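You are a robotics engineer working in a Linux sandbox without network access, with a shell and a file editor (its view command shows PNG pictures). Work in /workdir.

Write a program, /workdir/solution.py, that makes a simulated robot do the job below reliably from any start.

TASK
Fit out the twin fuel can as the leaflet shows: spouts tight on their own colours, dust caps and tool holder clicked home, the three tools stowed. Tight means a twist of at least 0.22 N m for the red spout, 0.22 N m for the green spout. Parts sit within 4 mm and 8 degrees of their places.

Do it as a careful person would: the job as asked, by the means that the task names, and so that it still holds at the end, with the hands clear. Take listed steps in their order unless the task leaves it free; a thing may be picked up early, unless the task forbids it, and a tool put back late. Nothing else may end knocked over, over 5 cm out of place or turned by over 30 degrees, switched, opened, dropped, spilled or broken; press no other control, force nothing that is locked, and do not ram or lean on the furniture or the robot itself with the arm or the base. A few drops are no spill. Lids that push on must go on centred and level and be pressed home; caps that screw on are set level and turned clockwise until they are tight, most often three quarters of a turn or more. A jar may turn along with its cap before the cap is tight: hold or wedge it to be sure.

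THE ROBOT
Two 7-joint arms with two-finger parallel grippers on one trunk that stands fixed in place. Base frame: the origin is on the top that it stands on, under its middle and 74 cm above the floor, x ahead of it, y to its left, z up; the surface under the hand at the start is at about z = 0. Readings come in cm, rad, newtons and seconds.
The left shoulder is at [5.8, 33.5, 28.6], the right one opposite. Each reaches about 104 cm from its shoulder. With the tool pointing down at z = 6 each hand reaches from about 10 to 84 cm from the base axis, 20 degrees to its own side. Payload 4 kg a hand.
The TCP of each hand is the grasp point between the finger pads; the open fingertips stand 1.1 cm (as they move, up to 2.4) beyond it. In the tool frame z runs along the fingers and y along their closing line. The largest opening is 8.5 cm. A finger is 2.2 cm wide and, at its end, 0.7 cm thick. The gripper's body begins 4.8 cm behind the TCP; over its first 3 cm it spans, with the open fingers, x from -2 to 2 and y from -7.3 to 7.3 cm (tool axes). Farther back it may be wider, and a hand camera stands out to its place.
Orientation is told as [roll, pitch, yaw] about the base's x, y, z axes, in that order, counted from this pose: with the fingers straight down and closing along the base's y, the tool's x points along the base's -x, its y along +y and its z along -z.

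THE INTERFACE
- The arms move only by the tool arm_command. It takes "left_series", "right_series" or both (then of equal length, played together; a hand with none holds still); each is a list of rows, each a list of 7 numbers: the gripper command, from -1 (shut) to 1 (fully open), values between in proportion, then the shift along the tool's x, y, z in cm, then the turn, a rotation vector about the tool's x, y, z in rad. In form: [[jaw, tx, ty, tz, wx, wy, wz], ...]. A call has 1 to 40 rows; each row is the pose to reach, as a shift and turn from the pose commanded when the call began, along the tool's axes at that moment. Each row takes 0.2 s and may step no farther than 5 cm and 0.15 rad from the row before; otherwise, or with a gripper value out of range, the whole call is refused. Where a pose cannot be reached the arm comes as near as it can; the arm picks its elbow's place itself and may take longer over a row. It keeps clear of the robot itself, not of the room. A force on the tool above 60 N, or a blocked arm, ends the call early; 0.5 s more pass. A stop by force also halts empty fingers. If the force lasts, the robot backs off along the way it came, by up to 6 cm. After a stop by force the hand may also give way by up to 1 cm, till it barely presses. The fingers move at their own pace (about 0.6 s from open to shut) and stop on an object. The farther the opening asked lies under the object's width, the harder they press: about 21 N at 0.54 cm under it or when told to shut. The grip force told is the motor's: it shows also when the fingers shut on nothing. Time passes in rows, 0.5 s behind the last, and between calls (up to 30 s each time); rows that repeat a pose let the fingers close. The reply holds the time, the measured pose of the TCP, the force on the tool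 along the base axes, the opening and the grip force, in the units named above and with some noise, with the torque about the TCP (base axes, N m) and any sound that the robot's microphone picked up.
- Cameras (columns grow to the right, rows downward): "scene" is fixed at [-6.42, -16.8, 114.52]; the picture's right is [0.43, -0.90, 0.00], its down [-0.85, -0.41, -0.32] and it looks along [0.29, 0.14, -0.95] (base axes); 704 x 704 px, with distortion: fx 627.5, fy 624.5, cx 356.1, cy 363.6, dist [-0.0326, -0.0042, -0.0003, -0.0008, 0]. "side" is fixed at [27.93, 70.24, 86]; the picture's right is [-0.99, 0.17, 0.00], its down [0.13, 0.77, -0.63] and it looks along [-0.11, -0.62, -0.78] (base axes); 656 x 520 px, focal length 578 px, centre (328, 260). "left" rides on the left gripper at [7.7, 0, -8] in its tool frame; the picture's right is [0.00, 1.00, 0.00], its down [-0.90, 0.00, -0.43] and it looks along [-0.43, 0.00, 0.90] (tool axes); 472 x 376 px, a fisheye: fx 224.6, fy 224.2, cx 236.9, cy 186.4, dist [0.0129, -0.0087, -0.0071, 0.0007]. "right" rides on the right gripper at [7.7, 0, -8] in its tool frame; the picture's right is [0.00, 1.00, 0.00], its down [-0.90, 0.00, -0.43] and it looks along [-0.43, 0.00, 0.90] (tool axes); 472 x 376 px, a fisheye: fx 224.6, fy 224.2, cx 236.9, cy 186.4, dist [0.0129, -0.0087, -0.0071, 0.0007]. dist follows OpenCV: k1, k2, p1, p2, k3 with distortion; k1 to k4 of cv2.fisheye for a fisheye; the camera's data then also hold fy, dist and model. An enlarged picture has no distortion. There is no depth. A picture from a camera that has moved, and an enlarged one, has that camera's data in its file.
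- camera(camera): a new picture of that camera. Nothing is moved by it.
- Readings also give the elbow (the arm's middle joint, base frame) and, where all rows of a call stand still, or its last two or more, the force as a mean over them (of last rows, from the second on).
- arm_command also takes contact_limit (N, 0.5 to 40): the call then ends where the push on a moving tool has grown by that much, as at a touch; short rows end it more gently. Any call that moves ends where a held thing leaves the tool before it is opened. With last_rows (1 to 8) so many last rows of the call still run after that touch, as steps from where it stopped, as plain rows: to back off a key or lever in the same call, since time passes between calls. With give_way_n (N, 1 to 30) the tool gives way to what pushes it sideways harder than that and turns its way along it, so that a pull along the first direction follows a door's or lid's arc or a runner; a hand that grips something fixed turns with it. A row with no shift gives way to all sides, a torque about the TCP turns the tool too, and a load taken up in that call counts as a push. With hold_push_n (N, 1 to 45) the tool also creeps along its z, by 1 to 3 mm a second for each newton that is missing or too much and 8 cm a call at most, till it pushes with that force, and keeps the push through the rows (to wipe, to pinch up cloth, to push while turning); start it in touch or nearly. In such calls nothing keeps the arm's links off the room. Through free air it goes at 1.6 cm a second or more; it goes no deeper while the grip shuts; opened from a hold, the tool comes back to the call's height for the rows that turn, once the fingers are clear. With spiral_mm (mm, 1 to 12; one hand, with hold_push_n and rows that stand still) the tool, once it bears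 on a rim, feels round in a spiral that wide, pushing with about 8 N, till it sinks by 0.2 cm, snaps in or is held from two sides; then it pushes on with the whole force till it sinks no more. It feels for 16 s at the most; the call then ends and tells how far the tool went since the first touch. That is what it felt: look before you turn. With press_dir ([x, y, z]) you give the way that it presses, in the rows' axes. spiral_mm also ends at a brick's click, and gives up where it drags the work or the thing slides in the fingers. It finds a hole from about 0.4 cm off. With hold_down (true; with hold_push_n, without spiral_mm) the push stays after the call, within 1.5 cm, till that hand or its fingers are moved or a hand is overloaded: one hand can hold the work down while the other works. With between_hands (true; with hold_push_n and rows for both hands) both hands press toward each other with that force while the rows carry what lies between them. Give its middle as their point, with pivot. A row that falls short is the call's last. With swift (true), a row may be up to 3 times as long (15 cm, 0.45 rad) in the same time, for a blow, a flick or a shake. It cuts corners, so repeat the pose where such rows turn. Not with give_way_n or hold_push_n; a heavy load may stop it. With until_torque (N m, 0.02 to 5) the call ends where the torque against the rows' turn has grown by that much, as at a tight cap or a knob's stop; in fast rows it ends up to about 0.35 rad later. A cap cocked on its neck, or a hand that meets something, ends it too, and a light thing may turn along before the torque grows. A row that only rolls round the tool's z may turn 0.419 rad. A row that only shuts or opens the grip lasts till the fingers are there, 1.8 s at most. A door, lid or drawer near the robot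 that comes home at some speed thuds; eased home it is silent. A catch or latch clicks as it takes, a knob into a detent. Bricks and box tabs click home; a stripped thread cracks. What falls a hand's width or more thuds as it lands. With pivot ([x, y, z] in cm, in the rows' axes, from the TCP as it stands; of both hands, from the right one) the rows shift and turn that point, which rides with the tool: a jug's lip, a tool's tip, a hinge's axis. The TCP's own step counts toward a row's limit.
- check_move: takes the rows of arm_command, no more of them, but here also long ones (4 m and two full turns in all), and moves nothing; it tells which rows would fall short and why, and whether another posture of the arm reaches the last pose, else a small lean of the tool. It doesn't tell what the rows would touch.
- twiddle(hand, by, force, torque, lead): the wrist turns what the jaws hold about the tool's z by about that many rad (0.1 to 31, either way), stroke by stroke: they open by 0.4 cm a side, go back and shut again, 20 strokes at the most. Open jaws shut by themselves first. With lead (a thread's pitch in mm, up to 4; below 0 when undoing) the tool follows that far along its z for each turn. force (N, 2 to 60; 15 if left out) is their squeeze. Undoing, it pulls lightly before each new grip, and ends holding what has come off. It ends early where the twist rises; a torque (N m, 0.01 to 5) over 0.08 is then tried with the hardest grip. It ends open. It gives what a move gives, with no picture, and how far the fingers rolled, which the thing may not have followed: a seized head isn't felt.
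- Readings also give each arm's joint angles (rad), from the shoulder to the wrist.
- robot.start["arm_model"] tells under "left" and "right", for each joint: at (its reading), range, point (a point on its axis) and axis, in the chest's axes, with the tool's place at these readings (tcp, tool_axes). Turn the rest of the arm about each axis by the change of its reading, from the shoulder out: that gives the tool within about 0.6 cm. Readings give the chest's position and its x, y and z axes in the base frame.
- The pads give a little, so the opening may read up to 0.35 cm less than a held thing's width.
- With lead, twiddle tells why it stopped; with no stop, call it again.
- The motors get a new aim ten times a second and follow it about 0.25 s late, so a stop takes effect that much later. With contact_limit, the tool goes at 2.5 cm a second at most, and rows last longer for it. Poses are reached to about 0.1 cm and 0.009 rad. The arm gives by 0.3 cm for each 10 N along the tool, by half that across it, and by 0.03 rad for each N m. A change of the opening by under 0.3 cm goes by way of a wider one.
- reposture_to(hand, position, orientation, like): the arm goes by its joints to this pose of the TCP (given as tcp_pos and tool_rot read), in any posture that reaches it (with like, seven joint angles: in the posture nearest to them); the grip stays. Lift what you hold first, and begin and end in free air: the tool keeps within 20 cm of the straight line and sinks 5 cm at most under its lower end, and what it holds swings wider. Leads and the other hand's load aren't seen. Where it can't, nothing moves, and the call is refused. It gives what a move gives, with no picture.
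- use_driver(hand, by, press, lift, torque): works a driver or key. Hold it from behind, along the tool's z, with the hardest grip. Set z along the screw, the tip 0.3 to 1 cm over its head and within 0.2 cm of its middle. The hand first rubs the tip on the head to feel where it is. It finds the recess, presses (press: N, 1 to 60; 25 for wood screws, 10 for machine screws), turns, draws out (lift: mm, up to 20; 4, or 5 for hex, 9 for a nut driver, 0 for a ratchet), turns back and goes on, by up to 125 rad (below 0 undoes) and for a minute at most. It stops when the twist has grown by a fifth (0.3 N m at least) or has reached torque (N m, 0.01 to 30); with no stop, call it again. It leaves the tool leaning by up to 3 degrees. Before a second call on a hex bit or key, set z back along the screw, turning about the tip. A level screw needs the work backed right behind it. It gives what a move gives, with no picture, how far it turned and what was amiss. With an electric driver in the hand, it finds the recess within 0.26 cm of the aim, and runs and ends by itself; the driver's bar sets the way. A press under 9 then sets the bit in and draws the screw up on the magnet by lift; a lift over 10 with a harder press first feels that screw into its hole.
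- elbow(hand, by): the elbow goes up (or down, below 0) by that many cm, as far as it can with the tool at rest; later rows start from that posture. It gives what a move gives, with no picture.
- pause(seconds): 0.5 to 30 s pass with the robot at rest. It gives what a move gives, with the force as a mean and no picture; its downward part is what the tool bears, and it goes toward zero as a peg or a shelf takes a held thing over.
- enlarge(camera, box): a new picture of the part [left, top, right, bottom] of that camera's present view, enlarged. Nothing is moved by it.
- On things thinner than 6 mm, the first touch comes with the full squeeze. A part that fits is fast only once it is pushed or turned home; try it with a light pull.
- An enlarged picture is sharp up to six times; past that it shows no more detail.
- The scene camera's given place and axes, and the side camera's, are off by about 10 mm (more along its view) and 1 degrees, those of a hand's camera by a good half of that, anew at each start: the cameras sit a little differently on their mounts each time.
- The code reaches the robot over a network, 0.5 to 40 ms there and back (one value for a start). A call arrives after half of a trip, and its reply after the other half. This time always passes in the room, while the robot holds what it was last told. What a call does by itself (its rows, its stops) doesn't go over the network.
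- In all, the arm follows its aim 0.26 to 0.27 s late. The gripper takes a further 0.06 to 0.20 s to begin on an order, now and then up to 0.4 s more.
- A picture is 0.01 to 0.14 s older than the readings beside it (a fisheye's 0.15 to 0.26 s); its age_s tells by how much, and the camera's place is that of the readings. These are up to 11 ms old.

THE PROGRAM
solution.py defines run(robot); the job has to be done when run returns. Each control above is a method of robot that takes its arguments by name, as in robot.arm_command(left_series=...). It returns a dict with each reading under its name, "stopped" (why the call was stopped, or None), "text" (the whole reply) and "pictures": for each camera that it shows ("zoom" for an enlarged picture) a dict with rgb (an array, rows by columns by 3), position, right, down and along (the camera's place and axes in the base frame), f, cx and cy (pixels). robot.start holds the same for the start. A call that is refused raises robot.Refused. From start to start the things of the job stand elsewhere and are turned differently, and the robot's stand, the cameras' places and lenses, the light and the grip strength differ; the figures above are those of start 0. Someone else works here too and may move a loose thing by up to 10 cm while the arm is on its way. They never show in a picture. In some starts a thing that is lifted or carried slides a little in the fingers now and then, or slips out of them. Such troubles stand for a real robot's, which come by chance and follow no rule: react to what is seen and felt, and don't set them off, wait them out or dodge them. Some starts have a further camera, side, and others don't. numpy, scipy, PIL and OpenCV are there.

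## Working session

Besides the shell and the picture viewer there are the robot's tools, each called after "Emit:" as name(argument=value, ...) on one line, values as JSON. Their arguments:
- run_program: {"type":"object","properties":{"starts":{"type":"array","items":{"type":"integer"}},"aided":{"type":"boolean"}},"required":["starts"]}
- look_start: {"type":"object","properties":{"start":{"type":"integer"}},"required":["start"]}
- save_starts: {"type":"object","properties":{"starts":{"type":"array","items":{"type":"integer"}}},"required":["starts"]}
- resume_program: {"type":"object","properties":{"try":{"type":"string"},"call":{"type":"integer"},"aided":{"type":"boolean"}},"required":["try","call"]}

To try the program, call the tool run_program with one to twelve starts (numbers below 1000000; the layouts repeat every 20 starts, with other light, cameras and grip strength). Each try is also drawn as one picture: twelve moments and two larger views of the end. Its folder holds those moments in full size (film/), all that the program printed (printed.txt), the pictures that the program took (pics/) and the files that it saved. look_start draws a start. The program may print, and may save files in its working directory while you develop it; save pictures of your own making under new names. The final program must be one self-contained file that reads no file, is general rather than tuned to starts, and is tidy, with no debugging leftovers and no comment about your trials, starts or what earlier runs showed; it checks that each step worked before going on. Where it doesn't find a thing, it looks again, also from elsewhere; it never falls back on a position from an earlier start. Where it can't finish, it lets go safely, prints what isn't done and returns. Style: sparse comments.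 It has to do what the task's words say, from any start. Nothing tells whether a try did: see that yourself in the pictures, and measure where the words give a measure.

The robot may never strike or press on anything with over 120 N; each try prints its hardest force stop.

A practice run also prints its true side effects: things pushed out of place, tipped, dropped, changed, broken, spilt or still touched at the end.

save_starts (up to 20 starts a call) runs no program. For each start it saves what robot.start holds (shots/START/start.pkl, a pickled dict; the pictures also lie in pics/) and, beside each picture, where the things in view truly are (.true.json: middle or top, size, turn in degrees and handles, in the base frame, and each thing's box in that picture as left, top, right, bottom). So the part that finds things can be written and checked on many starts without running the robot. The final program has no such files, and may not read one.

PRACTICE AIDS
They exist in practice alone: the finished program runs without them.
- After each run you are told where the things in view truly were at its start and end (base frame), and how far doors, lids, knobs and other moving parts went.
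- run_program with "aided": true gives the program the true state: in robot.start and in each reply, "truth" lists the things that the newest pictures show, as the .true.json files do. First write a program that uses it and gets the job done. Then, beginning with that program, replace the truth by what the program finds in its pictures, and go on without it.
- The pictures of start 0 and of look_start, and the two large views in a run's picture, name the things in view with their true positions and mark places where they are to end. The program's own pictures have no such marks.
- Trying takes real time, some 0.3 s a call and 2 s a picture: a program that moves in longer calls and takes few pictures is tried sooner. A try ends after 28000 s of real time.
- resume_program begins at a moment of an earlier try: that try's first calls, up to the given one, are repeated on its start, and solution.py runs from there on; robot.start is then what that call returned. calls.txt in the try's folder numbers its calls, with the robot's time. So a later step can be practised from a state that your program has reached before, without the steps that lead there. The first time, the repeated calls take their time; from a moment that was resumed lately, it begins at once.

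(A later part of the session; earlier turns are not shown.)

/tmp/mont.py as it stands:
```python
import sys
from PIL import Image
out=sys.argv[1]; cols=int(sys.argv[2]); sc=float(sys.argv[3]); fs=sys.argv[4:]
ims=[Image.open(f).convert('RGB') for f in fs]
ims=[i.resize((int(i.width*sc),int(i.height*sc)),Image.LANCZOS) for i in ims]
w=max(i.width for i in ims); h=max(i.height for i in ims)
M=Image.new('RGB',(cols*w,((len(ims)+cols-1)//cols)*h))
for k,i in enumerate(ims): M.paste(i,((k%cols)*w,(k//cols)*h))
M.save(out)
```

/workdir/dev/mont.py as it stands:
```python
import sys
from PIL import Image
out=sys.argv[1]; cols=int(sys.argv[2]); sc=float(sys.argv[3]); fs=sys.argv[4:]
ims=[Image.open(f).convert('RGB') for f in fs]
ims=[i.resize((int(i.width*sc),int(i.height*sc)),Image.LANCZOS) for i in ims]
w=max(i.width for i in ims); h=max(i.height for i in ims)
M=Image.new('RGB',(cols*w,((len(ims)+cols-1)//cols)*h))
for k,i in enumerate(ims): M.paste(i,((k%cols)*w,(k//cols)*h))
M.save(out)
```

```bash
cd /workdir; awk 'NR%8==1' /tmp/mon.txt | head -14 | tr '\n' ';'; pkill -f mon.sh; echo; for s in 61 62 63 65 68 72 73 78; do echo $s $(head -1 runs/030_start$s/log.txt) $(tail -1 runs/030_start$s/log.txt) grip $(grep -o "grip [0-9.]*" runs/030_start$s/log.txt | head -3 | tr -d 'grip\n'); done; grep -vE "identify|lens" runs/030_start62/log.txt | awk '/SNAP/{f=1} f' | cut -c1-200 | head -64
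```

```text
22:01:02 361 1.59 1;22:09:10 1389 11.24 17;22:17:11 1266 1.77 17;22:25:12 1181 0.49 15;22:33:12 1178 0.36 15;22:41:12 1195 1.44 15;22:49:13 1083 0.96 13;22:57:13 521 0.25 4;23:05:13 465 0.19 3;23:13:14 450 0.49 3;23:21:14 456 0.21 3;23:29:14 453 0.10 3;
61 0 0 0 begun 22:03:01 5936 2 943 1559 3128 END cpu 342 MB 196 grip 34.2 33.5 34.1
62 0 0 0 begun 22:03:00 5929 2 192 346 858 END cpu 132 MB 198 grip 24.7 24.4
63 0 0 0 begun 22:02:22 5899 2 971 1599 3111 END cpu 316 MB 196 grip 32.1 33.5 32.9
65 0 0 0 begun 22:02:23 5907 2 902 1694 3012 END cpu 325 MB 195 grip 20.6 20.5 20.7
68 0 0 0 begun 22:03:00 5924 2 999 1670 3153 END cpu 334 MB 198 grip 31.8 31.7 31.9
72 0 0 0 begun 22:03:01 5939 2 816 1318 2481 END cpu 258 MB 196 grip 23.4 24.0 23.6
73 0 0 0 begun 22:02:22 5889 2 1420 2868 5463 END cpu 748 MB 195 grip 31.0 30.8 30.5
78 0 0 0 begun 22:02:23 5904 2 991 1622 3242 END cpu 367 MB 197 grip 20.6 20.2 20.5
  80  147  461  SNAP 80 sealing ring of the red side
  80  147  461  install sealing ring of the red side
  80  147  461   locate sealing ring of the red side
  80  147  461   fetch sealing ring of the red side
  80  147  470    choose right lean 0 w 5.2 open 7.2 cost 0.4
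  89  195  516     fit28 sealing ring o v1 sup 0.94 n 203 mid [27.71 23.35  1.47] tilt 0.6  moved 0.06 err [ 0.01  0.05 -0.03] true tilt 0 yaw -90.0
  89  195  517     fit29 sealing ring o v1 sup 0.94 n 203 mid [27.71 23.34  1.48] tilt 0.5  moved 0.00 err [ 0.01  0.04 -0.02] true tilt 0 yaw -90.0
  92  199  524     fit30 sealing ring o v1 sup 0.94 n 202 mid [27.67 23.38  1.46] tilt 0.4  moved 0.06 err [-0.03  0.08 -0.04] true tilt 0 yaw -90.0
  92  199  524     fit31 sealing ring o v2 sup 0.96 n 405 mid [27.71 23.33  1.54] tilt 0.9  moved 0.10 err [0.01 0.03 0.04] true tilt 0 yaw -90.0
 100  208  537    take r [27.65 23.36  3.09] tilt 1 F[0.04 0.06 0.01] T[0.01 0.02 0.02] gap 5.2 q7 -2.46 held [27.65 23.36  1.21] tilt 0.9 grip 24.7
 103  212  548     fit32 sealing ring o v1 sup 0.85 n 202 mid [27.68 23.27 13.59] tilt 1.0  moved 0.05 err [-0.02  0.07 -0.01] true tilt 2 yaw -90.0
 103  212  548     fit33 sealing ring o v1 sup 0.85 n 202 mid [27.68 23.27 13.59] tilt 1.0  moved 0.05 err [-0.02  0.07 -0.01] true tilt 2 yaw -90.0
 103  212  548    feel [ 0.01 -0.02  1.88] r [27.64 23.29 15.17] tilt 1 F[-0.08 -0.2   0.22] T[ 0.03 -0.01 -0.01] gap 5.2 q7 -2.42 held [27.68 23.27 13.29] tilt 1.0
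 103  212  548   bring right sealing ring of the red side .
 108  220  569     fit34 sealing ring o v1 sup 0.82 n 202 mid [54.64  0.85 24.04] tilt 0.4  moved 0.04 err [-0.06 -0.05 -0.06] true tilt 1 yaw -53.0
 108  220  570     fit35 sealing ring o v1 sup 0.82 n 202 mid [54.64  0.85 24.04] tilt 0.4  moved 0.04 err [-0.06 -0.05 -0.06] true tilt 1 yaw -53.0
 108  220  570    feel [0.01 0.02 1.89] r [54.58  0.86 25.63] tilt 1 F[-0.08 -0.13 -0.1 ] T[-0.01  0.04  0.01] gap 5.2 q7 -1.17 held [54.64  0.85 23.74] tilt 0.4
 110  220  578     fit36 can v2 sup 0.81 n 760 mid [45.53  2.61 10.8 ] tilt 0.0 x 175 z -30 moved 0.03 err [ 0.03  0.08 -0.03] true tilt 0 yaw 175.0
 113  225  588     fit37 sealing ring o v1 sup 0.86 n 201 mid [54.45  0.86 20.64] tilt 0.6  moved 0.01 err [-0.05 -0.04 -0.06] true tilt 0 yaw -53.0
 113  225  589     fit38 sealing ring o v1 sup 0.86 n 201 mid [54.45  0.86 20.64] tilt 0.6  moved 0.01 err [-0.05 -0.04 -0.06] true tilt 0 yaw -53.0
 113  225  590    feel [0.02 0.03 1.88] r [54.38  0.87 22.22] tilt 2 F[ 0.21  0.2  -0.03] T[ 0.01  0.   -0.03] gap 5.2 q7 -1.19 held [54.45  0.86 20.34] tilt 0.6
 115  225  598     fit39 can v4 sup 0.81 n 1411 mid [45.53  2.59 10.8 ] tilt 0.0 x 175 z -76 moved 0.02 err [0.03 0.06 0.15] true tilt 0 yaw 175.0
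 121  234  613   brought r [54.61  0.93 21.47] tilt 2 F[0.4 0.6 0.1] T[ 0.01 -0.01  0.  ] gap 5.2 q7 -1.18 held [54.66  0.92 19.59] tilt 0.1
 122  236  615    arm_command ["stopped in row 6 (right hand): the force on the tool changed by as much as was asked; the commanded pose now lies on the row's line, as far along as the tool got"]
 122  236  615   lower -> 2.17 r [54.55  0.94 20.8 ] tilt 2 F[-0.7  0.8 -0.5] T[-0.01  0.02  0.02] gap 5.2 q7 -1.19 held [54.6   0.93 18.92] tilt 0.1
 123  240  622    arm_command ['the right tool went since the first touch: [-0.04, -0.07, -1.91]', 'stopped in row 4 (right hand): it sank and bears again, or is held from two sides; the commanded pos
 123  240  622   push 6 r [54.53  0.92 18.91] tilt 1 F[-0.77 -0.6   2.63] T[-0.03  0.    0.  ] gap 5.2 q7 -1.19 held [54.56  0.9  17.03] tilt 0.7
 126  243  626   let_go right
 126  243  626   glance right sealing ring of the red side
 128  243  632     fit40 can v2 sup 0.87 n 899 mid [45.54  2.64 10.8 ] tilt 0.0 x 175 z -155 moved 0.05 err [0.04 0.11 0.23] true tilt 0 yaw 175.0
 128  243  633    fit41 sealing ring o v2 sup 0.79 n 270 mid [54.52  0.89 17.04] tilt 0.5  moved 0.12 err [ 0.02 -0.01 -0.06] true tilt 0 yaw -53.0
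 128  243  633    sits True [-0.1  -0.07 -0.01] rot [ 0.19 -0.49 -0.  ]
 128  243  633  SNAP 128 sealing ring of the green side
 128  243  633  install sealing ring of the green side
 128  243  633   locate sealing ring of the green side
 128  243  633   fetch sealing ring of the green side
 128  243  638    choose right lean 15 w 5.2 open 7.2 cost 0.2
 133  256  653     fit42 sealing ring o v1 sup 0.91 n 199 mid [27.77 31.7   1.45] tilt 1.0  moved 0.27 err [ 0.07 -0.   -0.05] true tilt 0 yaw -90.0
 133  256  654     fit43 sealing ring o v1 sup 0.91 n 199 mid [27.77 31.69  1.44] tilt 0.6  moved 0.01 err [ 0.07 -0.01 -0.06] true tilt 0 yaw -90.0
 136  260  661     fit44 sealing ring o v1 sup 0.92 n 202 mid [27.75 31.66  1.47] tilt 0.1  moved 0.04 err [ 0.05 -0.04 -0.03] true tilt 0 yaw -90.0
 136  260  662     fit45 sealing ring o v2 sup 0.93 n 403 mid [27.77 31.69  1.51] tilt 0.2  moved 0.05 err [ 0.07 -0.01  0.01] true tilt 0 yaw -90.0
 145  270  674    take r [27.51 31.22  3.08] tilt 15 F[ 0.06  0.17 -0.11] T[-0.02 -0.02  0.  ] gap 5.2 q7 -0.56 held [27.77 31.68  1.19] tilt 0.2 grip 24.4
 148  274  685     fit46 sealing ring o v1 sup 0.89 n 197 mid [27.84 31.84 13.53] tilt 3.7  moved 0.17 err [ 0.04 -0.06 -0.07] true tilt 5 yaw -90.0
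 148  274  685     fit47 sealing ring o v1 sup 0.89 n 197 mid [27.84 31.84 13.53] tilt 3.7  moved 0.17 err [ 0.04 -0.06 -0.07] true tilt 5 yaw -90.0
 148  274  685    feel [0.05 0.12 1.83] r [27.49 31.44 14.99] tilt 15 F[-0.09  0.12 -0.02] T[-0.02 -0.02  0.  ] gap 5.2 q7 -0.47 held [27.86 31.85 13.23] tilt 3.7
 148  274  685   bring right sealing ring of the green side .
 152  279  694     fit48 sealing ring o v1 sup 0.90 n 199 mid [36.35  2.64 24.03] tilt 1.2  moved 0.06 err [-0.05 -0.06 -0.07] true tilt 2 yaw -141.0
 152  279  695     fit49 sealing ring o v1 sup 0.90 n 199 mid [36.35  2.64 24.03] tilt 1.2  moved 0.06 err [-0.05 -0.06 -0.07] true tilt 2 yaw -141.0
 152  279  695    feel [0.05 0.06 1.83] r [35.91  2.54 25.51] tilt 13 F[-0.09  0.04 -0.03] T[-0.01  0.02 -0.01] gap 5.2 q7 -0.85 held [36.35  2.63 23.73] tilt 1.2
 154  279  700     fit50 can v2 sup 0.83 n 871 mid [45.52  2.63 10.8 ] tilt 0.0 x 175 z -152 moved 0.02 err [0.02 0.1  0.15] true tilt 0 yaw 175.0
 157  284  708     fit51 sealing ring o v1 sup 0.93 n 200 mid [36.21  2.34 20.64] tilt 0.7  moved 0.01 err [ 0.01 -0.06 -0.06] true tilt 1 yaw -141.0
 157  284  708     fit52 sealing ring o v1 sup 0.93 n 200 mid [36.21  2.34 20.64] tilt 0.7  moved 0.01 err [ 0.01 -0.06 -0.06] true tilt 1 yaw -141.0
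 157  284  708    feel [0.06 0.06 1.83] r [35.77  2.21 22.12] tilt 13 F[-0.08  0.01 -0.08] T[0.   0.01 0.02] gap 5.2 q7 -0.86 held [36.21  2.34 20.34] tilt 0.7
 159  284  715     fit53 can v4 sup 0.83 n 1575 mid [45.51  2.63 10.8 ] tilt 0.0 x 175 z -165 moved 0.01 err [0.01 0.1  0.14] true tilt 0 yaw 175.0
 165  293  728   brought r [35.88  2.43 21.31] tilt 13 F[-0.6  0.6  0. ] T[-0.02  0.   -0.03] gap 5.2 q7 -0.85 held [36.31  2.57 19.53] tilt 0.1
 166  295  732    arm_command ["stopped in row 8 (right hand): the force on the tool changed by as much as was asked; the commanded pose now lies on the row's line, as far along as the tool got"]
 166  295  732   lower -> 1.79 r [35.92  2.31 20.32] tilt 13 F[-0.4 -0.7 -0.3] T[-0.01 -0.04  0.02] gap 5.2 q7 -0.85 held [36.35  2.45 18.54] tilt 0.1
 167  312  770    arm_command ['the right tool went since the first touch: [0.09, -0.34, -0.18]']
 167  312  770   push 6 r [35.99  1.94 20.  ] tilt 13 F[-0.25 -0.19  5.76] T[-0.02 -0.04 -0.06] gap 5.2 q7 -0.84 held [36.43  2.1  18.23] tilt 0.5
 168  314  773    arm_command ["stopped in row 3 (right hand): the force on the tool changed by as much as was asked; the commanded pose now lies on the row's line, as far along as the tool got"]
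 168  314  773   lower -> 1.47 r [35.99  1.93 19.99] tilt 14 F[-0.3 -0.8  1.9] T[ 0.03 -0.01 -0.03] gap 5.2 q7 -0.85 held [36.44  2.09 18.22] tilt 0.8
 169  315  776   !! install the sealing ring of the green side catches on its way in
 170  316  777  SNAP 170 sealing ring of the green side
 170  316  777  install sealing ring of the green side
```

```bash
cd /workdir; awk '$1>=169' runs/030_start62/log.txt | cut -c1-200 | head -24; for s in 61 63 65 68 72 73 78; do echo "== $s"; awk '/SNAP.*ring of the red/{f=1} /SNAP.*spout of the red/{f=0} f' runs/030_start$s/log.txt | grep -E "brought|lower|first touch|sits" | sed -E 's/.*(brought|lower ->|touch:|sits)/\1/; s/tilt.*held/ /; s/stopped.*//; s/rot.*//' | sed -E 's/ +/ /g; s/ [lr] \[[^]]*\]//' | cut -c1-48 | tr '\n' '|' | sed 's/brought/\n/g'; echo; done
```

```text
 169  315  776   !! install the sealing ring of the green side catches on its way in
 170  316  777  SNAP 170 sealing ring of the green side
 170  316  777  install sealing ring of the green side
 170  316  777   bring right sealing ring of the green side .
 174  319  783     fit54 sealing ring o v1 sup 0.80 n 190 mid [36.29  2.54 23.96] tilt 23.5  moved 0.10 err [-0.01 -0.06 -0.24] true tilt 27 yaw -138.0
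 174  319  784     fit55 sealing ring o v1 sup 0.91 n 189 mid [36.34  2.53 24.13] tilt 25.2  moved 0.12 err [ 0.04 -0.07 -0.07] true tilt 27 yaw -138.0
 174  319  784    feel [-0.06  0.06  1.65] r [35.94  2.4  25.49] tilt 13 F[-0.03 -0.17 -0.26] T[ 0.03 -0.01  0.  ] gap 5.2 q7 -0.82 held [36.22  2.5  23.86] tilt 25.2
 176  319  789     fit56 can v2 sup 0.86 n 891 mid [45.47  2.42 10.8 ] tilt 0.0 x 177 z -158 moved 0.10 err [ 0.06  0.09 -0.29] true tilt 0 yaw 177.0
 179  325  799     fit57 sealing ring o v1 sup 0.93 n 190 mid [36.22  1.94 20.65] tilt 0.8  moved 0.01 err [ 0.02 -0.06 -0.05] true tilt 1 yaw -141.0
 179  325  799     fit58 sealing ring o v1 sup 0.93 n 190 mid [36.22  1.94 20.65] tilt 0.8  moved 0.01 err [ 0.02 -0.06 -0.05] true tilt 1 yaw -141.0
 179  325  799    feel [-0.08  0.06  1.65] r [35.3   1.71 21.71] tilt 38 F[-0.16  0.13 -0.04] T[-0.02 -0.01 -0.01] gap 5.2 q7 -1.79 held [36.22  1.94 20.35] tilt 0.8
 181  325  806     fit59 can v4 sup 0.89 n 1647 mid [45.46  2.41 10.8 ] tilt 0.0 x 177 z -167 moved 0.01 err [ 0.05  0.08 -0.24] true tilt 0 yaw 177.0
 187  334  821   brought r [35.23  1.81 20.97] tilt 39 F[0.  0.  0.9] T[ 0.   -0.03 -0.01] gap 5.2 q7 -1.87 held [36.16  2.05 19.62] tilt 0.4
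 188  337  826    arm_command ["stopped in row 11 (right hand): the force on the tool changed by as much as was asked; the commanded pose now lies on the row's line, as far along as the tool got"]
 188  337  826   lower -> 1.16 r [35.27  1.71 19.26] tilt 38 F[ 0.1  0.6 -0.3] T[-0.04 -0.08  0.06] gap 5.2 q7 -1.97 held [36.2   1.94 17.91] tilt 0.2
 189  342  841    arm_command ['the right tool went since the first touch: [0.19, -0.26, -0.08]', 'stopped in row 4 (right hand): the held thing left the tool; the commanded pose is now the measured o
 189  342  841   push 6 r [35.49  1.47 19.18] tilt 39 F[-0.9  -0.24  5.47] T[-0.22 -0.06  0.02] gap 5.2 q7 -1.97 held [36.43  1.69 17.83] tilt 0.4
 190  343  844    arm_command ["stopped in row 3 (right hand): the force on the tool changed by as much as was asked; the commanded pose now lies on the row's line, as far along as the tool got"]
 190  343  844   lower -> 1.07 r [35.48  1.47 19.17] tilt 39 F[ 0.3 -0.2  1. ] T[-0.08 -0.05 -0.02] gap 5.2 q7 -1.96 held [36.42  1.68 17.82] tilt 0.7
 191  345  849   !! install the sealing ring of the green side catches on its way in
 192  346  852  SNAP 192 sealing ring of the green side
 192  346  852  install sealing ring of the green side
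 192  346  852   pass_over right sealing ring of the green side
 192  346  852   set_down right sealing ring of the green side
== 61

 [24.37 -2.67 19.56] tilt 0.1|lower -> 0.43 [24.37 -2.7 17.18] tilt 0.1|sits True [-0.08 0.05 -0.01] |
 [40.29 6.52 19.56] tilt 0.2|lower -> 0.66 [40.33 6.57 17.41] tilt 0.3|sits True [0.02 0.01 0.05] |
 [24.42 -2.59 19.57] tilt 0.1|lower -> 0.15 [24.42 -2.57 16.53] tilt 0.1|sits True [0.02 0.11 0.04] |
 [40.51 6.55 19.57] tilt 0.1|lower -> 0.29 [40.49 6.57 16.67] tilt 0.1|sits True [ 0.05 -0.01 0.02] |
== 63

 [37.13 -8.48 19.55] tilt 0.1|lower -> 0.27 [37.26 -8.5 17.02] tilt 0.1|sits True [-0.02 -0.03 -0. ] |
 [29.44 8.25 19.49] tilt 0.3|lower -> 0.64 [29.48 8.33 17.39] tilt 0.2|sits True [-0.02 0.01 0.04] |
 [37.26 -8.39 19.62] tilt 0.3|lower -> 0.27 [37.24 -8.45 16.65] tilt 0.3|sits True [-0.11 -0.08 0.04] |
 [29.4 8.19 19.61] tilt 0.4|lower -> 0.14 [29.43 8.31 16.52] tilt 0.4|sits True [0.03 0.09 0.03] |
== 65

 [15.35 6.74 19.61] tilt 0.3|lower -> 0.59 [15.42 6.76 17.34] tilt 0.3|sits True [0.05 0. 0.04] |
 [30.81 16.68 19.59] tilt 0.2|lower -> 0.5 [30.8 16.7 17.25] tilt 0.2|sits True [-0.14 -0.04 0.02] |
 [15.29 6.78 19.53] tilt 0.4|lower -> 0.3 [15.3 6.76 16.68] tilt 0.4|sits True [-0.04 -0. 0.04] |
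 [30.83 16.63 19.63] tilt 0.4|lower -> 0.14 [30.86 16.65 16.52] tilt 0.4|sits True [ 0. -0.07 0.05] |
== 68

 [51.56 2.16 19.55] tilt 0.1|lower -> 0.53 [51.47 2.18 17.28] tilt 0.2|sits True [-0.09 0.08 -0.06] |
 [38.18 14.83 19.58] tilt 0.2|lower -> 0.65 [38.14 14.75 17.4 ] tilt 0.2|sits True [-0.07 -0.07 -0.05] |
 [51.58 2.1 19.56] tilt 0.4|lower -> 0.11 [51.53 2.13 16.49] tilt 0.4|sits True [-0.07 -0. 0.01] |
 [38.19 14.8 19.56] tilt 0.1|lower -> 0.09 [38.23 14.78 16.47] tilt 0.1|sits True [0.11 0.05 0.05] |
== 72

 [51.26 -3.06 19.55] tilt 0.4|lower -> 0.26 [51.27 -3.06 17.01] tilt 0.5|sits True [-0.01 -0.02 0.02] |
 [52.16 15.34 19.49] tilt 0.3|lower -> 0.09 [52.3 15.25 16.84] tilt 0.2|sits True [ 0.02 -0.02 0.04] |
 [51.33 -3.15 19.64] tilt 0.2|lower -> 0.07 [51.4 -3.16 16.45] tilt 0.3|sits True [ 0.05 -0.01 0.03] |
 [52.35 15.25 19.61] tilt 0.1|lower -> 0.2 [52.28 15.2 16.58] tilt 0.1|sits True [ 0.03 -0.05 0.03] |
== 73

 [29.27 -5.58 19.56] tilt 0.2|lower -> 0.32 [29.36 -5.55 17.07] tilt 0.4|sits True [-0.02 -0.03 -0.02] |
 [30.01 12.97 19.49] tilt 0.1|lower -> 0.76 [30.1 12.97 17.51] tilt 0.1|sits True [ 0.03 -0.07 0. ] |
 [29.21 -5.43 19.62] tilt 0.5|lower -> 0.18 [29.25 -5.4 16.56] tilt 0.5|sits True [-0.01 0.03 0.02] |
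 [29.91 13.13 19.62] tilt 0.2|lower -> -0.03 [29.93 13.08 16.35] tilt 0.4|sits True [-0.06 -0.02 0.04] |
== 78

 [19.78 10.12 19.59] tilt 0.4|lower -> 0.71 [19.68 10.22 17.46] tilt 0.3|sits True [-0.03 0.04 0. ] |
 [21.89 -8.18 19.54] tilt 0.2|lower -> 0.81 [21.86 -8.22 17.56] tilt 0.2|touch: [0.04, -0.28, -0.02]']|sits True [-0.09 0.02 0.2 ] |
 [19.68 10. 19.57] tilt 0.3|lower -> 0.04 [19.61 9.94 16.42] tilt 0.2|sits True [-0.04 -0.02 0.01] |
 [21.83 -8.37 19.54] tilt 0.1|lower -> 0.05 [21.84 -8.38 16.43] tilt 0.1|sits True [ 0.05 -0.02 -0.02] |
```

```bash
cd /workdir; ls runs/030_start62/pics | sed -n '9,400p' | grep png | tr '\n' ' ' | cut -c1-900; python dev/mont.py /tmp/m.png 4 0.8 $(ls runs/030_start62/pics/*zoom.png | awk -F/ '{split($4,a,"_"); if ((a[1]>=40 && a[1]<=50) || (a[1]>=157 && a[1]<=180)) print}' | head -16)
```

```text
006_zoom.png 009_zoom.png 013_zoom.png 016_zoom.png 023_zoom.png 027_zoom.png 030_zoom.png 034_zoom.png 038_zoom.png 042_zoom.png 043_zoom.png 044_zoom.png 047_zoom.png 048_zoom.png 049_zoom.png 054_zoom.png 055_zoom.png 056_zoom.png 061_zoom.png 062_zoom.png 063_zoom.png 070_zoom.png 071_zoom.png 072_zoom.png 076_zoom.png 077_zoom.png 078_zoom.png 083_zoom.png 084_zoom.png 085_zoom.png 088_zoom.png 089_zoom.png 090_zoom.png 097_zoom.png 108_zoom.png 111_zoom.png 123_zoom.png 129_zoom.png 130_zoom.png 131_zoom.png 134_zoom.png 135_zoom.png 136_zoom.png 150_zoom.png 151_zoom.png 156_zoom.png 160_zoom.png 173_zoom.png 177_zoom.png 178_zoom.png 179_zoom.png 182_zoom.png 183_zoom.png 184_zoom.png 201_zoom.png 202_zoom.png 203_zoom.png 206_zoom.png 207_zoom.png 208_zoom.png 
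```

View /tmp/m.png

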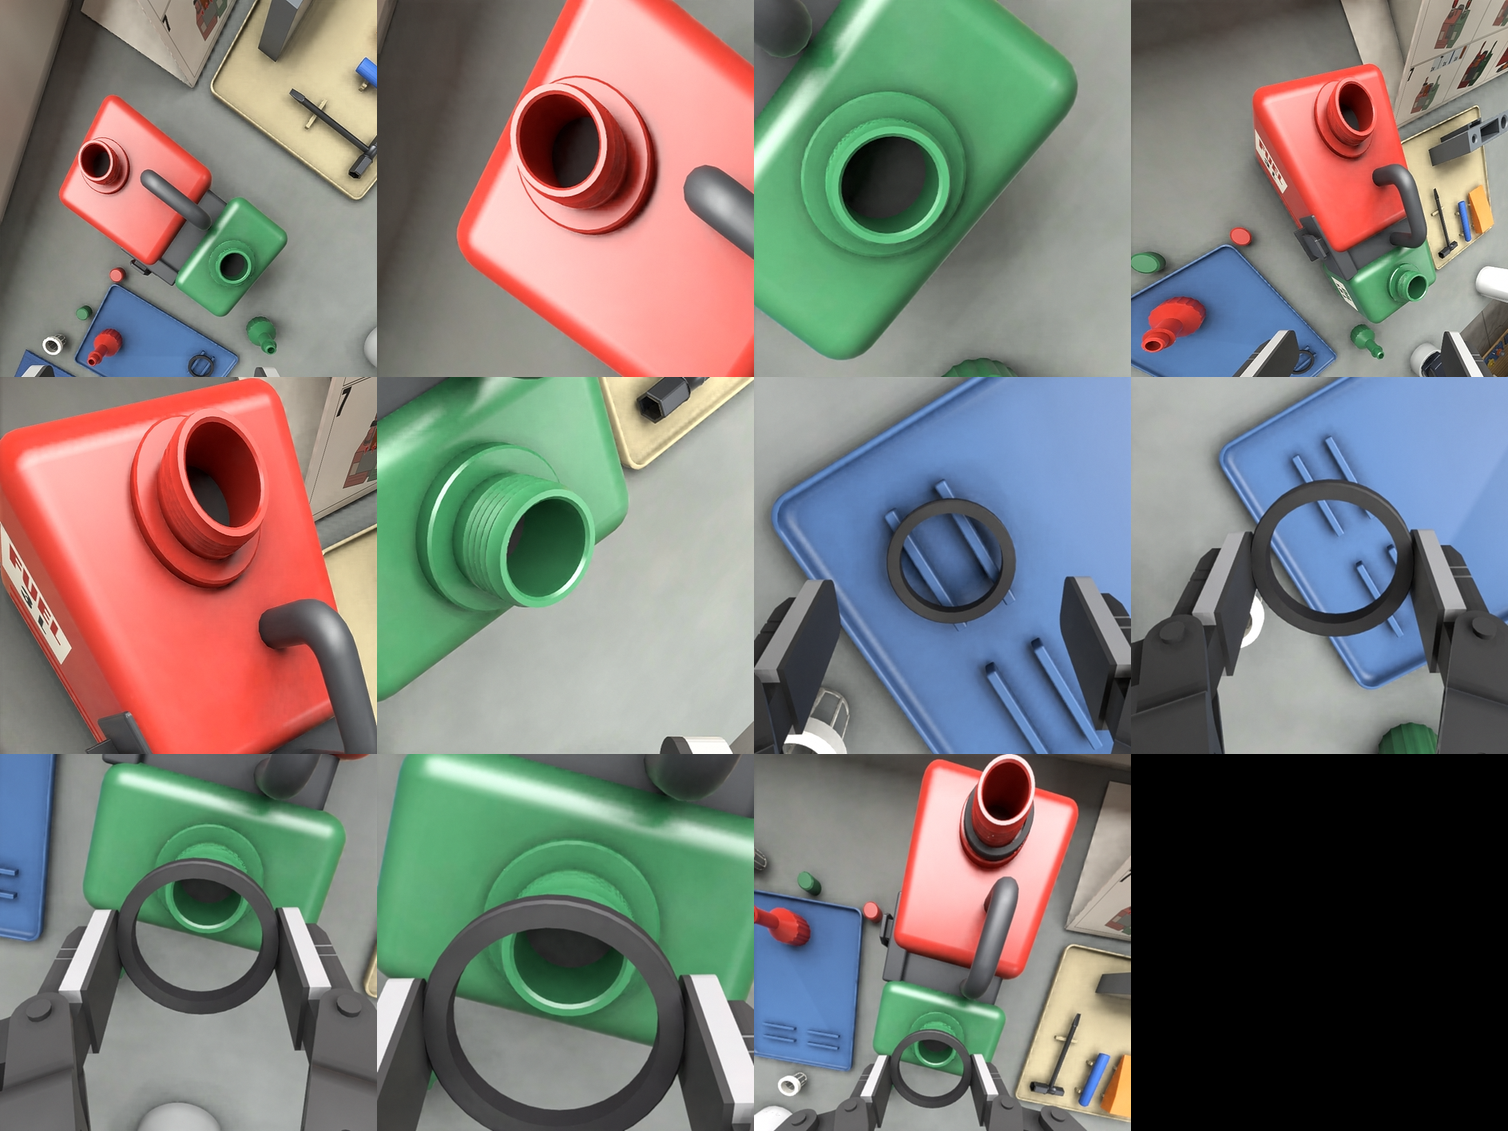

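```bash
cd /workdir; for s in 63 68; do echo == $s; awk '/SNAP.*spanner/{f=1} f' runs/030_start$s/log.txt | cut -c1-190 | sed -E 's/ +/ /g' | head -$((s==63?27:38)); done
```

```text
== 63
 888 1489 2914 SNAP 888 spanner
 888 1489 2914 install spanner
 888 1489 2914 locate spanner
 888 1489 2914 fetch spanner
 888 1489 2917 choose left lean 105 w 0.8 open 2.8 cost 0.4
 897 1517 2951 fit228 spanner v1 sup 0.87 n 180 mid [ 22.61 -23.03 1.44] tilt 90.8 x -88 z -178 moved 0.03 err [ 0.11 0.07 -0.06] true tilt 90 yaw -88.0
 897 1517 2951 fit229 spanner v1 sup 0.88 n 180 mid [ 22.61 -23.03 1.48] tilt 90.7 x -88 z -178 moved 0.04 err [ 0.11 0.07 -0.02] true tilt 90 yaw -88.0
 900 1521 2957 fit230 spanner v1 sup 0.86 n 183 mid [ 22.6 -23.02 1.45] tilt 91.1 x -88 z -178 moved 0.02 err [ 0.1 0.08 -0.05] true tilt 90 yaw -88.0
 900 1521 2957 fit231 spanner v2 sup 0.89 n 363 mid [ 22.61 -23.04 1.43] tilt 91.0 x -88 z -178 moved 0.03 err [ 0.11 0.06 -0.07] true tilt 90 yaw -88.0
 908 1529 2968 take l [ 22.55 -23.69 3.1 ] tilt 15 F[ 0.24 -0.14 0.27] T[-0.01 0.02 0. ] gap 0.81 q7 1.81 held [ 30.65 -23.28 1.45] tilt 90.6 grip 33.2
 912 1533 2977 fit232 spanner v2 sup 0.74 n 243 mid [ 22.47 -22.93 13.35] tilt 91.5 x -88 z -179 moved 0.09 err [-0.03 -0.03 -0.05] true tilt 90 yaw -88.0
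 912 1533 2977 fit233 spanner v2 sup 0.74 n 243 mid [ 22.47 -22.93 13.35] tilt 91.5 x -88 z -179 moved 0.09 err [-0.03 -0.03 -0.05] true tilt 90 yaw -88.0
 912 1533 2977 feel [-8.17 0.02 -0.53] l [ 22.49 -23.58 14.99] tilt 15 F[ 0.43 -0.02 -1.21] T[-0.01 -0.03 0.02] gap 0.81 q7 1.78 held [ 30.53 -23.21 13.51] tilt 91.5
 912 1533 2977 pass_over left spanner
 920 1548 3005 fit234 spanner v2 sup 0.74 n 247 mid [38.99 -3.44 40.66] tilt 88.4 x 2 z -90 moved 0.06 err [ 0.09 -0.04 -0.04] true tilt 87 yaw 2.0
 920 1548 3005 fit235 spanner v2 sup 0.83 n 239 mid [39.51 -3.49 40.1 ] tilt 83.8 x 2 z -94 moved 0.81 err [ 0.61 -0.09 -0.6 ] true tilt 87 yaw 2.0
 920 1548 3005 feel [-8.56 0.06 1.07] l [38.11 -3.37 42.23] tilt 48 F[-0.18 -0.16 -1.06] T[ 0.09 0.05 -0.03] gap 0.81 q7 -0.11 held [40.4 4.5 39.56] tilt 83.8
 930 1560 3021 take r [ 37.93 -11.91 40.13] tilt 84 F[-1.19 0.22 0.92] T[ 0.02 -0.02 -0.06] gap 2.16 q7 -1.48 held [40.29 4.53 39.61] tilt 83.8 grip 32.6
 937 1569 3038 fit236 spanner v2 sup 0.42 n 244 mid [39.26 -3.35 39.97] tilt 82.5 x 6 z -91 moved 0.27 err [ 0.26 0.05 -0.63] true tilt 88 yaw 2.0
 937 1569 3038 fit237 spanner v2 sup 0.43 n 244 mid [39.26 -3.35 39.97] tilt 82.5 x 6 z -91 moved 0.27 err [ 0.26 0.05 -0.63] true tilt 88 yaw 2.0
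 937 1569 3038 !! feel the spanner is not seen in the fingers
 937 1569 3038 !! pass_over the spanner is not seen in the fingers
 937 1569 3038 !! install the spanner is not seen in the fingers
 937 1569 3038 SNAP 937 spanner
 937 1569 3038 install spanner
 937 1569 3038 bring right spanner .
 944 1578 3055 fit238 spanner v2 sup 0.44 n 244 mid [44.05 -1.01 30.72] tilt 3.0 x 113 z 76 moved 0.29 err [ 0.65 -0.01 -0.18] true tilt 6 yaw 113.0
== 68
 862 1455 2807 SNAP 862 spanner
 862 1455 2807 install spanner
 862 1455 2807 locate spanner
 862 1455 2807 fetch spanner
 862 1455 2810 choose right lean -105 w 0.8 open 2.8 cost 0.3
 869 1478 2836 fit221 spanner v1 sup 0.86 n 179 mid [ 32.52 -12.43 2.09] tilt 95.7 x -90 z -180 moved 0.62 err [-0.08 -0.03 0.59] true tilt 90 yaw -90.0
 869 1478 2836 fit222 spanner v1 sup 0.86 n 179 mid [ 32.56 -12.44 2.32] tilt 97.1 x -90 z -180 moved 0.11 err [-0.04 -0.04 0.82] true tilt 90 yaw -90.0
 869 1478 2836 !! fetch the spanner has moved
 869 1478 2836 !! install the spanner has moved
 869 1478 2836 SNAP 869 spanner
 869 1478 2836 install spanner
 869 1478 2836 locate spanner
 869 1478 2836 inspect spanner
 875 1487 2851 fit223 spanner v2 sup 0.67 n 416 mid [ 32.56 -12.69 1.95] tilt 94.9 x -92 z 178 moved 0.13 err [-0.04 -0.29 0.45] true tilt 90 yaw -90.0
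 875 1487 2851 fetch spanner
 875 1487 2853 choose right lean -105 w 0.8 open 2.8 cost 0.2
 880 1497 2863 fit224 spanner v1 sup 0.85 n 180 mid [ 32.56 -12.46 2.05] tilt 94.9 x -90 z 180 moved 0.12 err [-0.04 -0.06 0.55] true tilt 90 yaw -90.0
 880 1497 2863 fit225 spanner v1 sup 0.85 n 180 mid [ 32.57 -12.46 2.06] tilt 95.0 x -90 z 180 moved 0.02 err [-0.03 -0.06 0.56] true tilt 90 yaw -90.0
 883 1500 2869 fit226 spanner v1 sup 0.84 n 151 mid [ 32.61 -12.44 1.86] tilt 93.0 x -90 z 180 moved 0.23 err [ 0.01 -0.04 0.36] true tilt 90 yaw -90.0
 883 1500 2869 fit227 spanner v2 sup 0.88 n 332 mid [ 32.52 -12.45 1.82] tilt 93.6 x -90 z 180 moved 0.09 err [-0.08 -0.05 0.32] true tilt 90 yaw -90.0
 891 1509 2879 take r [ 33.95 -13.07 3.71] tilt 12 F[-0.17 0.04 0.29] T[ 0.01 -0.04 -0.04] gap 0.8 q7 -0.33 held [ 40.51 -13. 2.26] tilt 93.4 grip 31.6
 895 1513 2889 fit228 spanner v2 sup 0.30 n 169 mid [ 32.52 -12.63 14.37] tilt 95.9 x -91 z 179 moved 0.60 err [-0.28 -0.13 1.87] true tilt 125 yaw -93.0
 895 1513 2889 fit229 spanner v2 sup 0.82 n 114 mid [ 32.07 -12.53 13.61] tilt 116.5 x -90 z 178 moved 0.38 err [-0.73 -0.03 1.11] true tilt 125 yaw -93.0
 895 1513 2889 feel [ 5. -0.02 -2.51] r [ 33.87 -13.15 15.7 ] tilt 12 F[ 0.19 -0.05 -1.29] T[-0.01 -0.09 0. ] gap 0.8 q7 -0.39 held [ 39.27 -13.19 17.18] tilt 116.5
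 895 1513 2889 pass_over right spanner
 902 1530 2918 fit230 spanner v2 sup 0.25 n 94 mid [43.06 -5.64 37.86] tilt 44.9 x 180 z 90 moved 0.24 err [-0.04 -0.84 1.66] true tilt 76 yaw -178.0
 902 1530 2918 fit231 spanner v2 sup 0.54 n 108 mid [43.05 -5.52 38.29] tilt 64.7 x 180 z 90 moved 0.59 err [-0.05 -0.72 2.09] true tilt 76 yaw -178.0
 902 1530 2918 feel [ 2.3 0.02 -4.15] r [42.54 -8.43 36.72] tilt 84 F[ 0.07 -0.14 -0.99] T[-0.06 0.02 0. ] gap 0.8 q7 -0.65 held [ 42.52 -12.79 34.85] tilt 64.7
 913 1542 2937 !! take the fingers missed the spanner
 913 1542 2937 !! pass_over the fingers missed the spanner
 913 1542 2937 !! install the fingers missed the spanner
 913 1542 2937 SNAP 913 spanner
 913 1542 2937 install spanner
 913 1542 2937 pass_over right spanner
 915 1548 2947 REFUSED reposture_to it found no way there; nothing moved
 923 1558 2966 fit232 spanner v2 sup 0.73 n 140 mid [43.12 -5.94 37.69] tilt 42.5 x 180 z 89 moved 0.21 err [ 0.02 -1.64 1.69] true tilt 60 yaw -175.0
 923 1558 2967 fit233 spanner v2 sup 0.69 n 200 mid [43.05 -6.57 36.75] tilt 48.5 x -180 z 90 moved 1.34 err [-0.05 -2.27 0.75] true tilt 60 yaw -175.0
 923 1558 2967 feel [ 2.52 0.03 -4.25] r [42.59 -7.96 35.33] tilt 106 F[ 0.19 0.14 -1.08] T[-0.1 -0.01 0. ] gap 0.8 q7 -0.25 held [ 42.58 -11.38 31.76] tilt 42.5
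```

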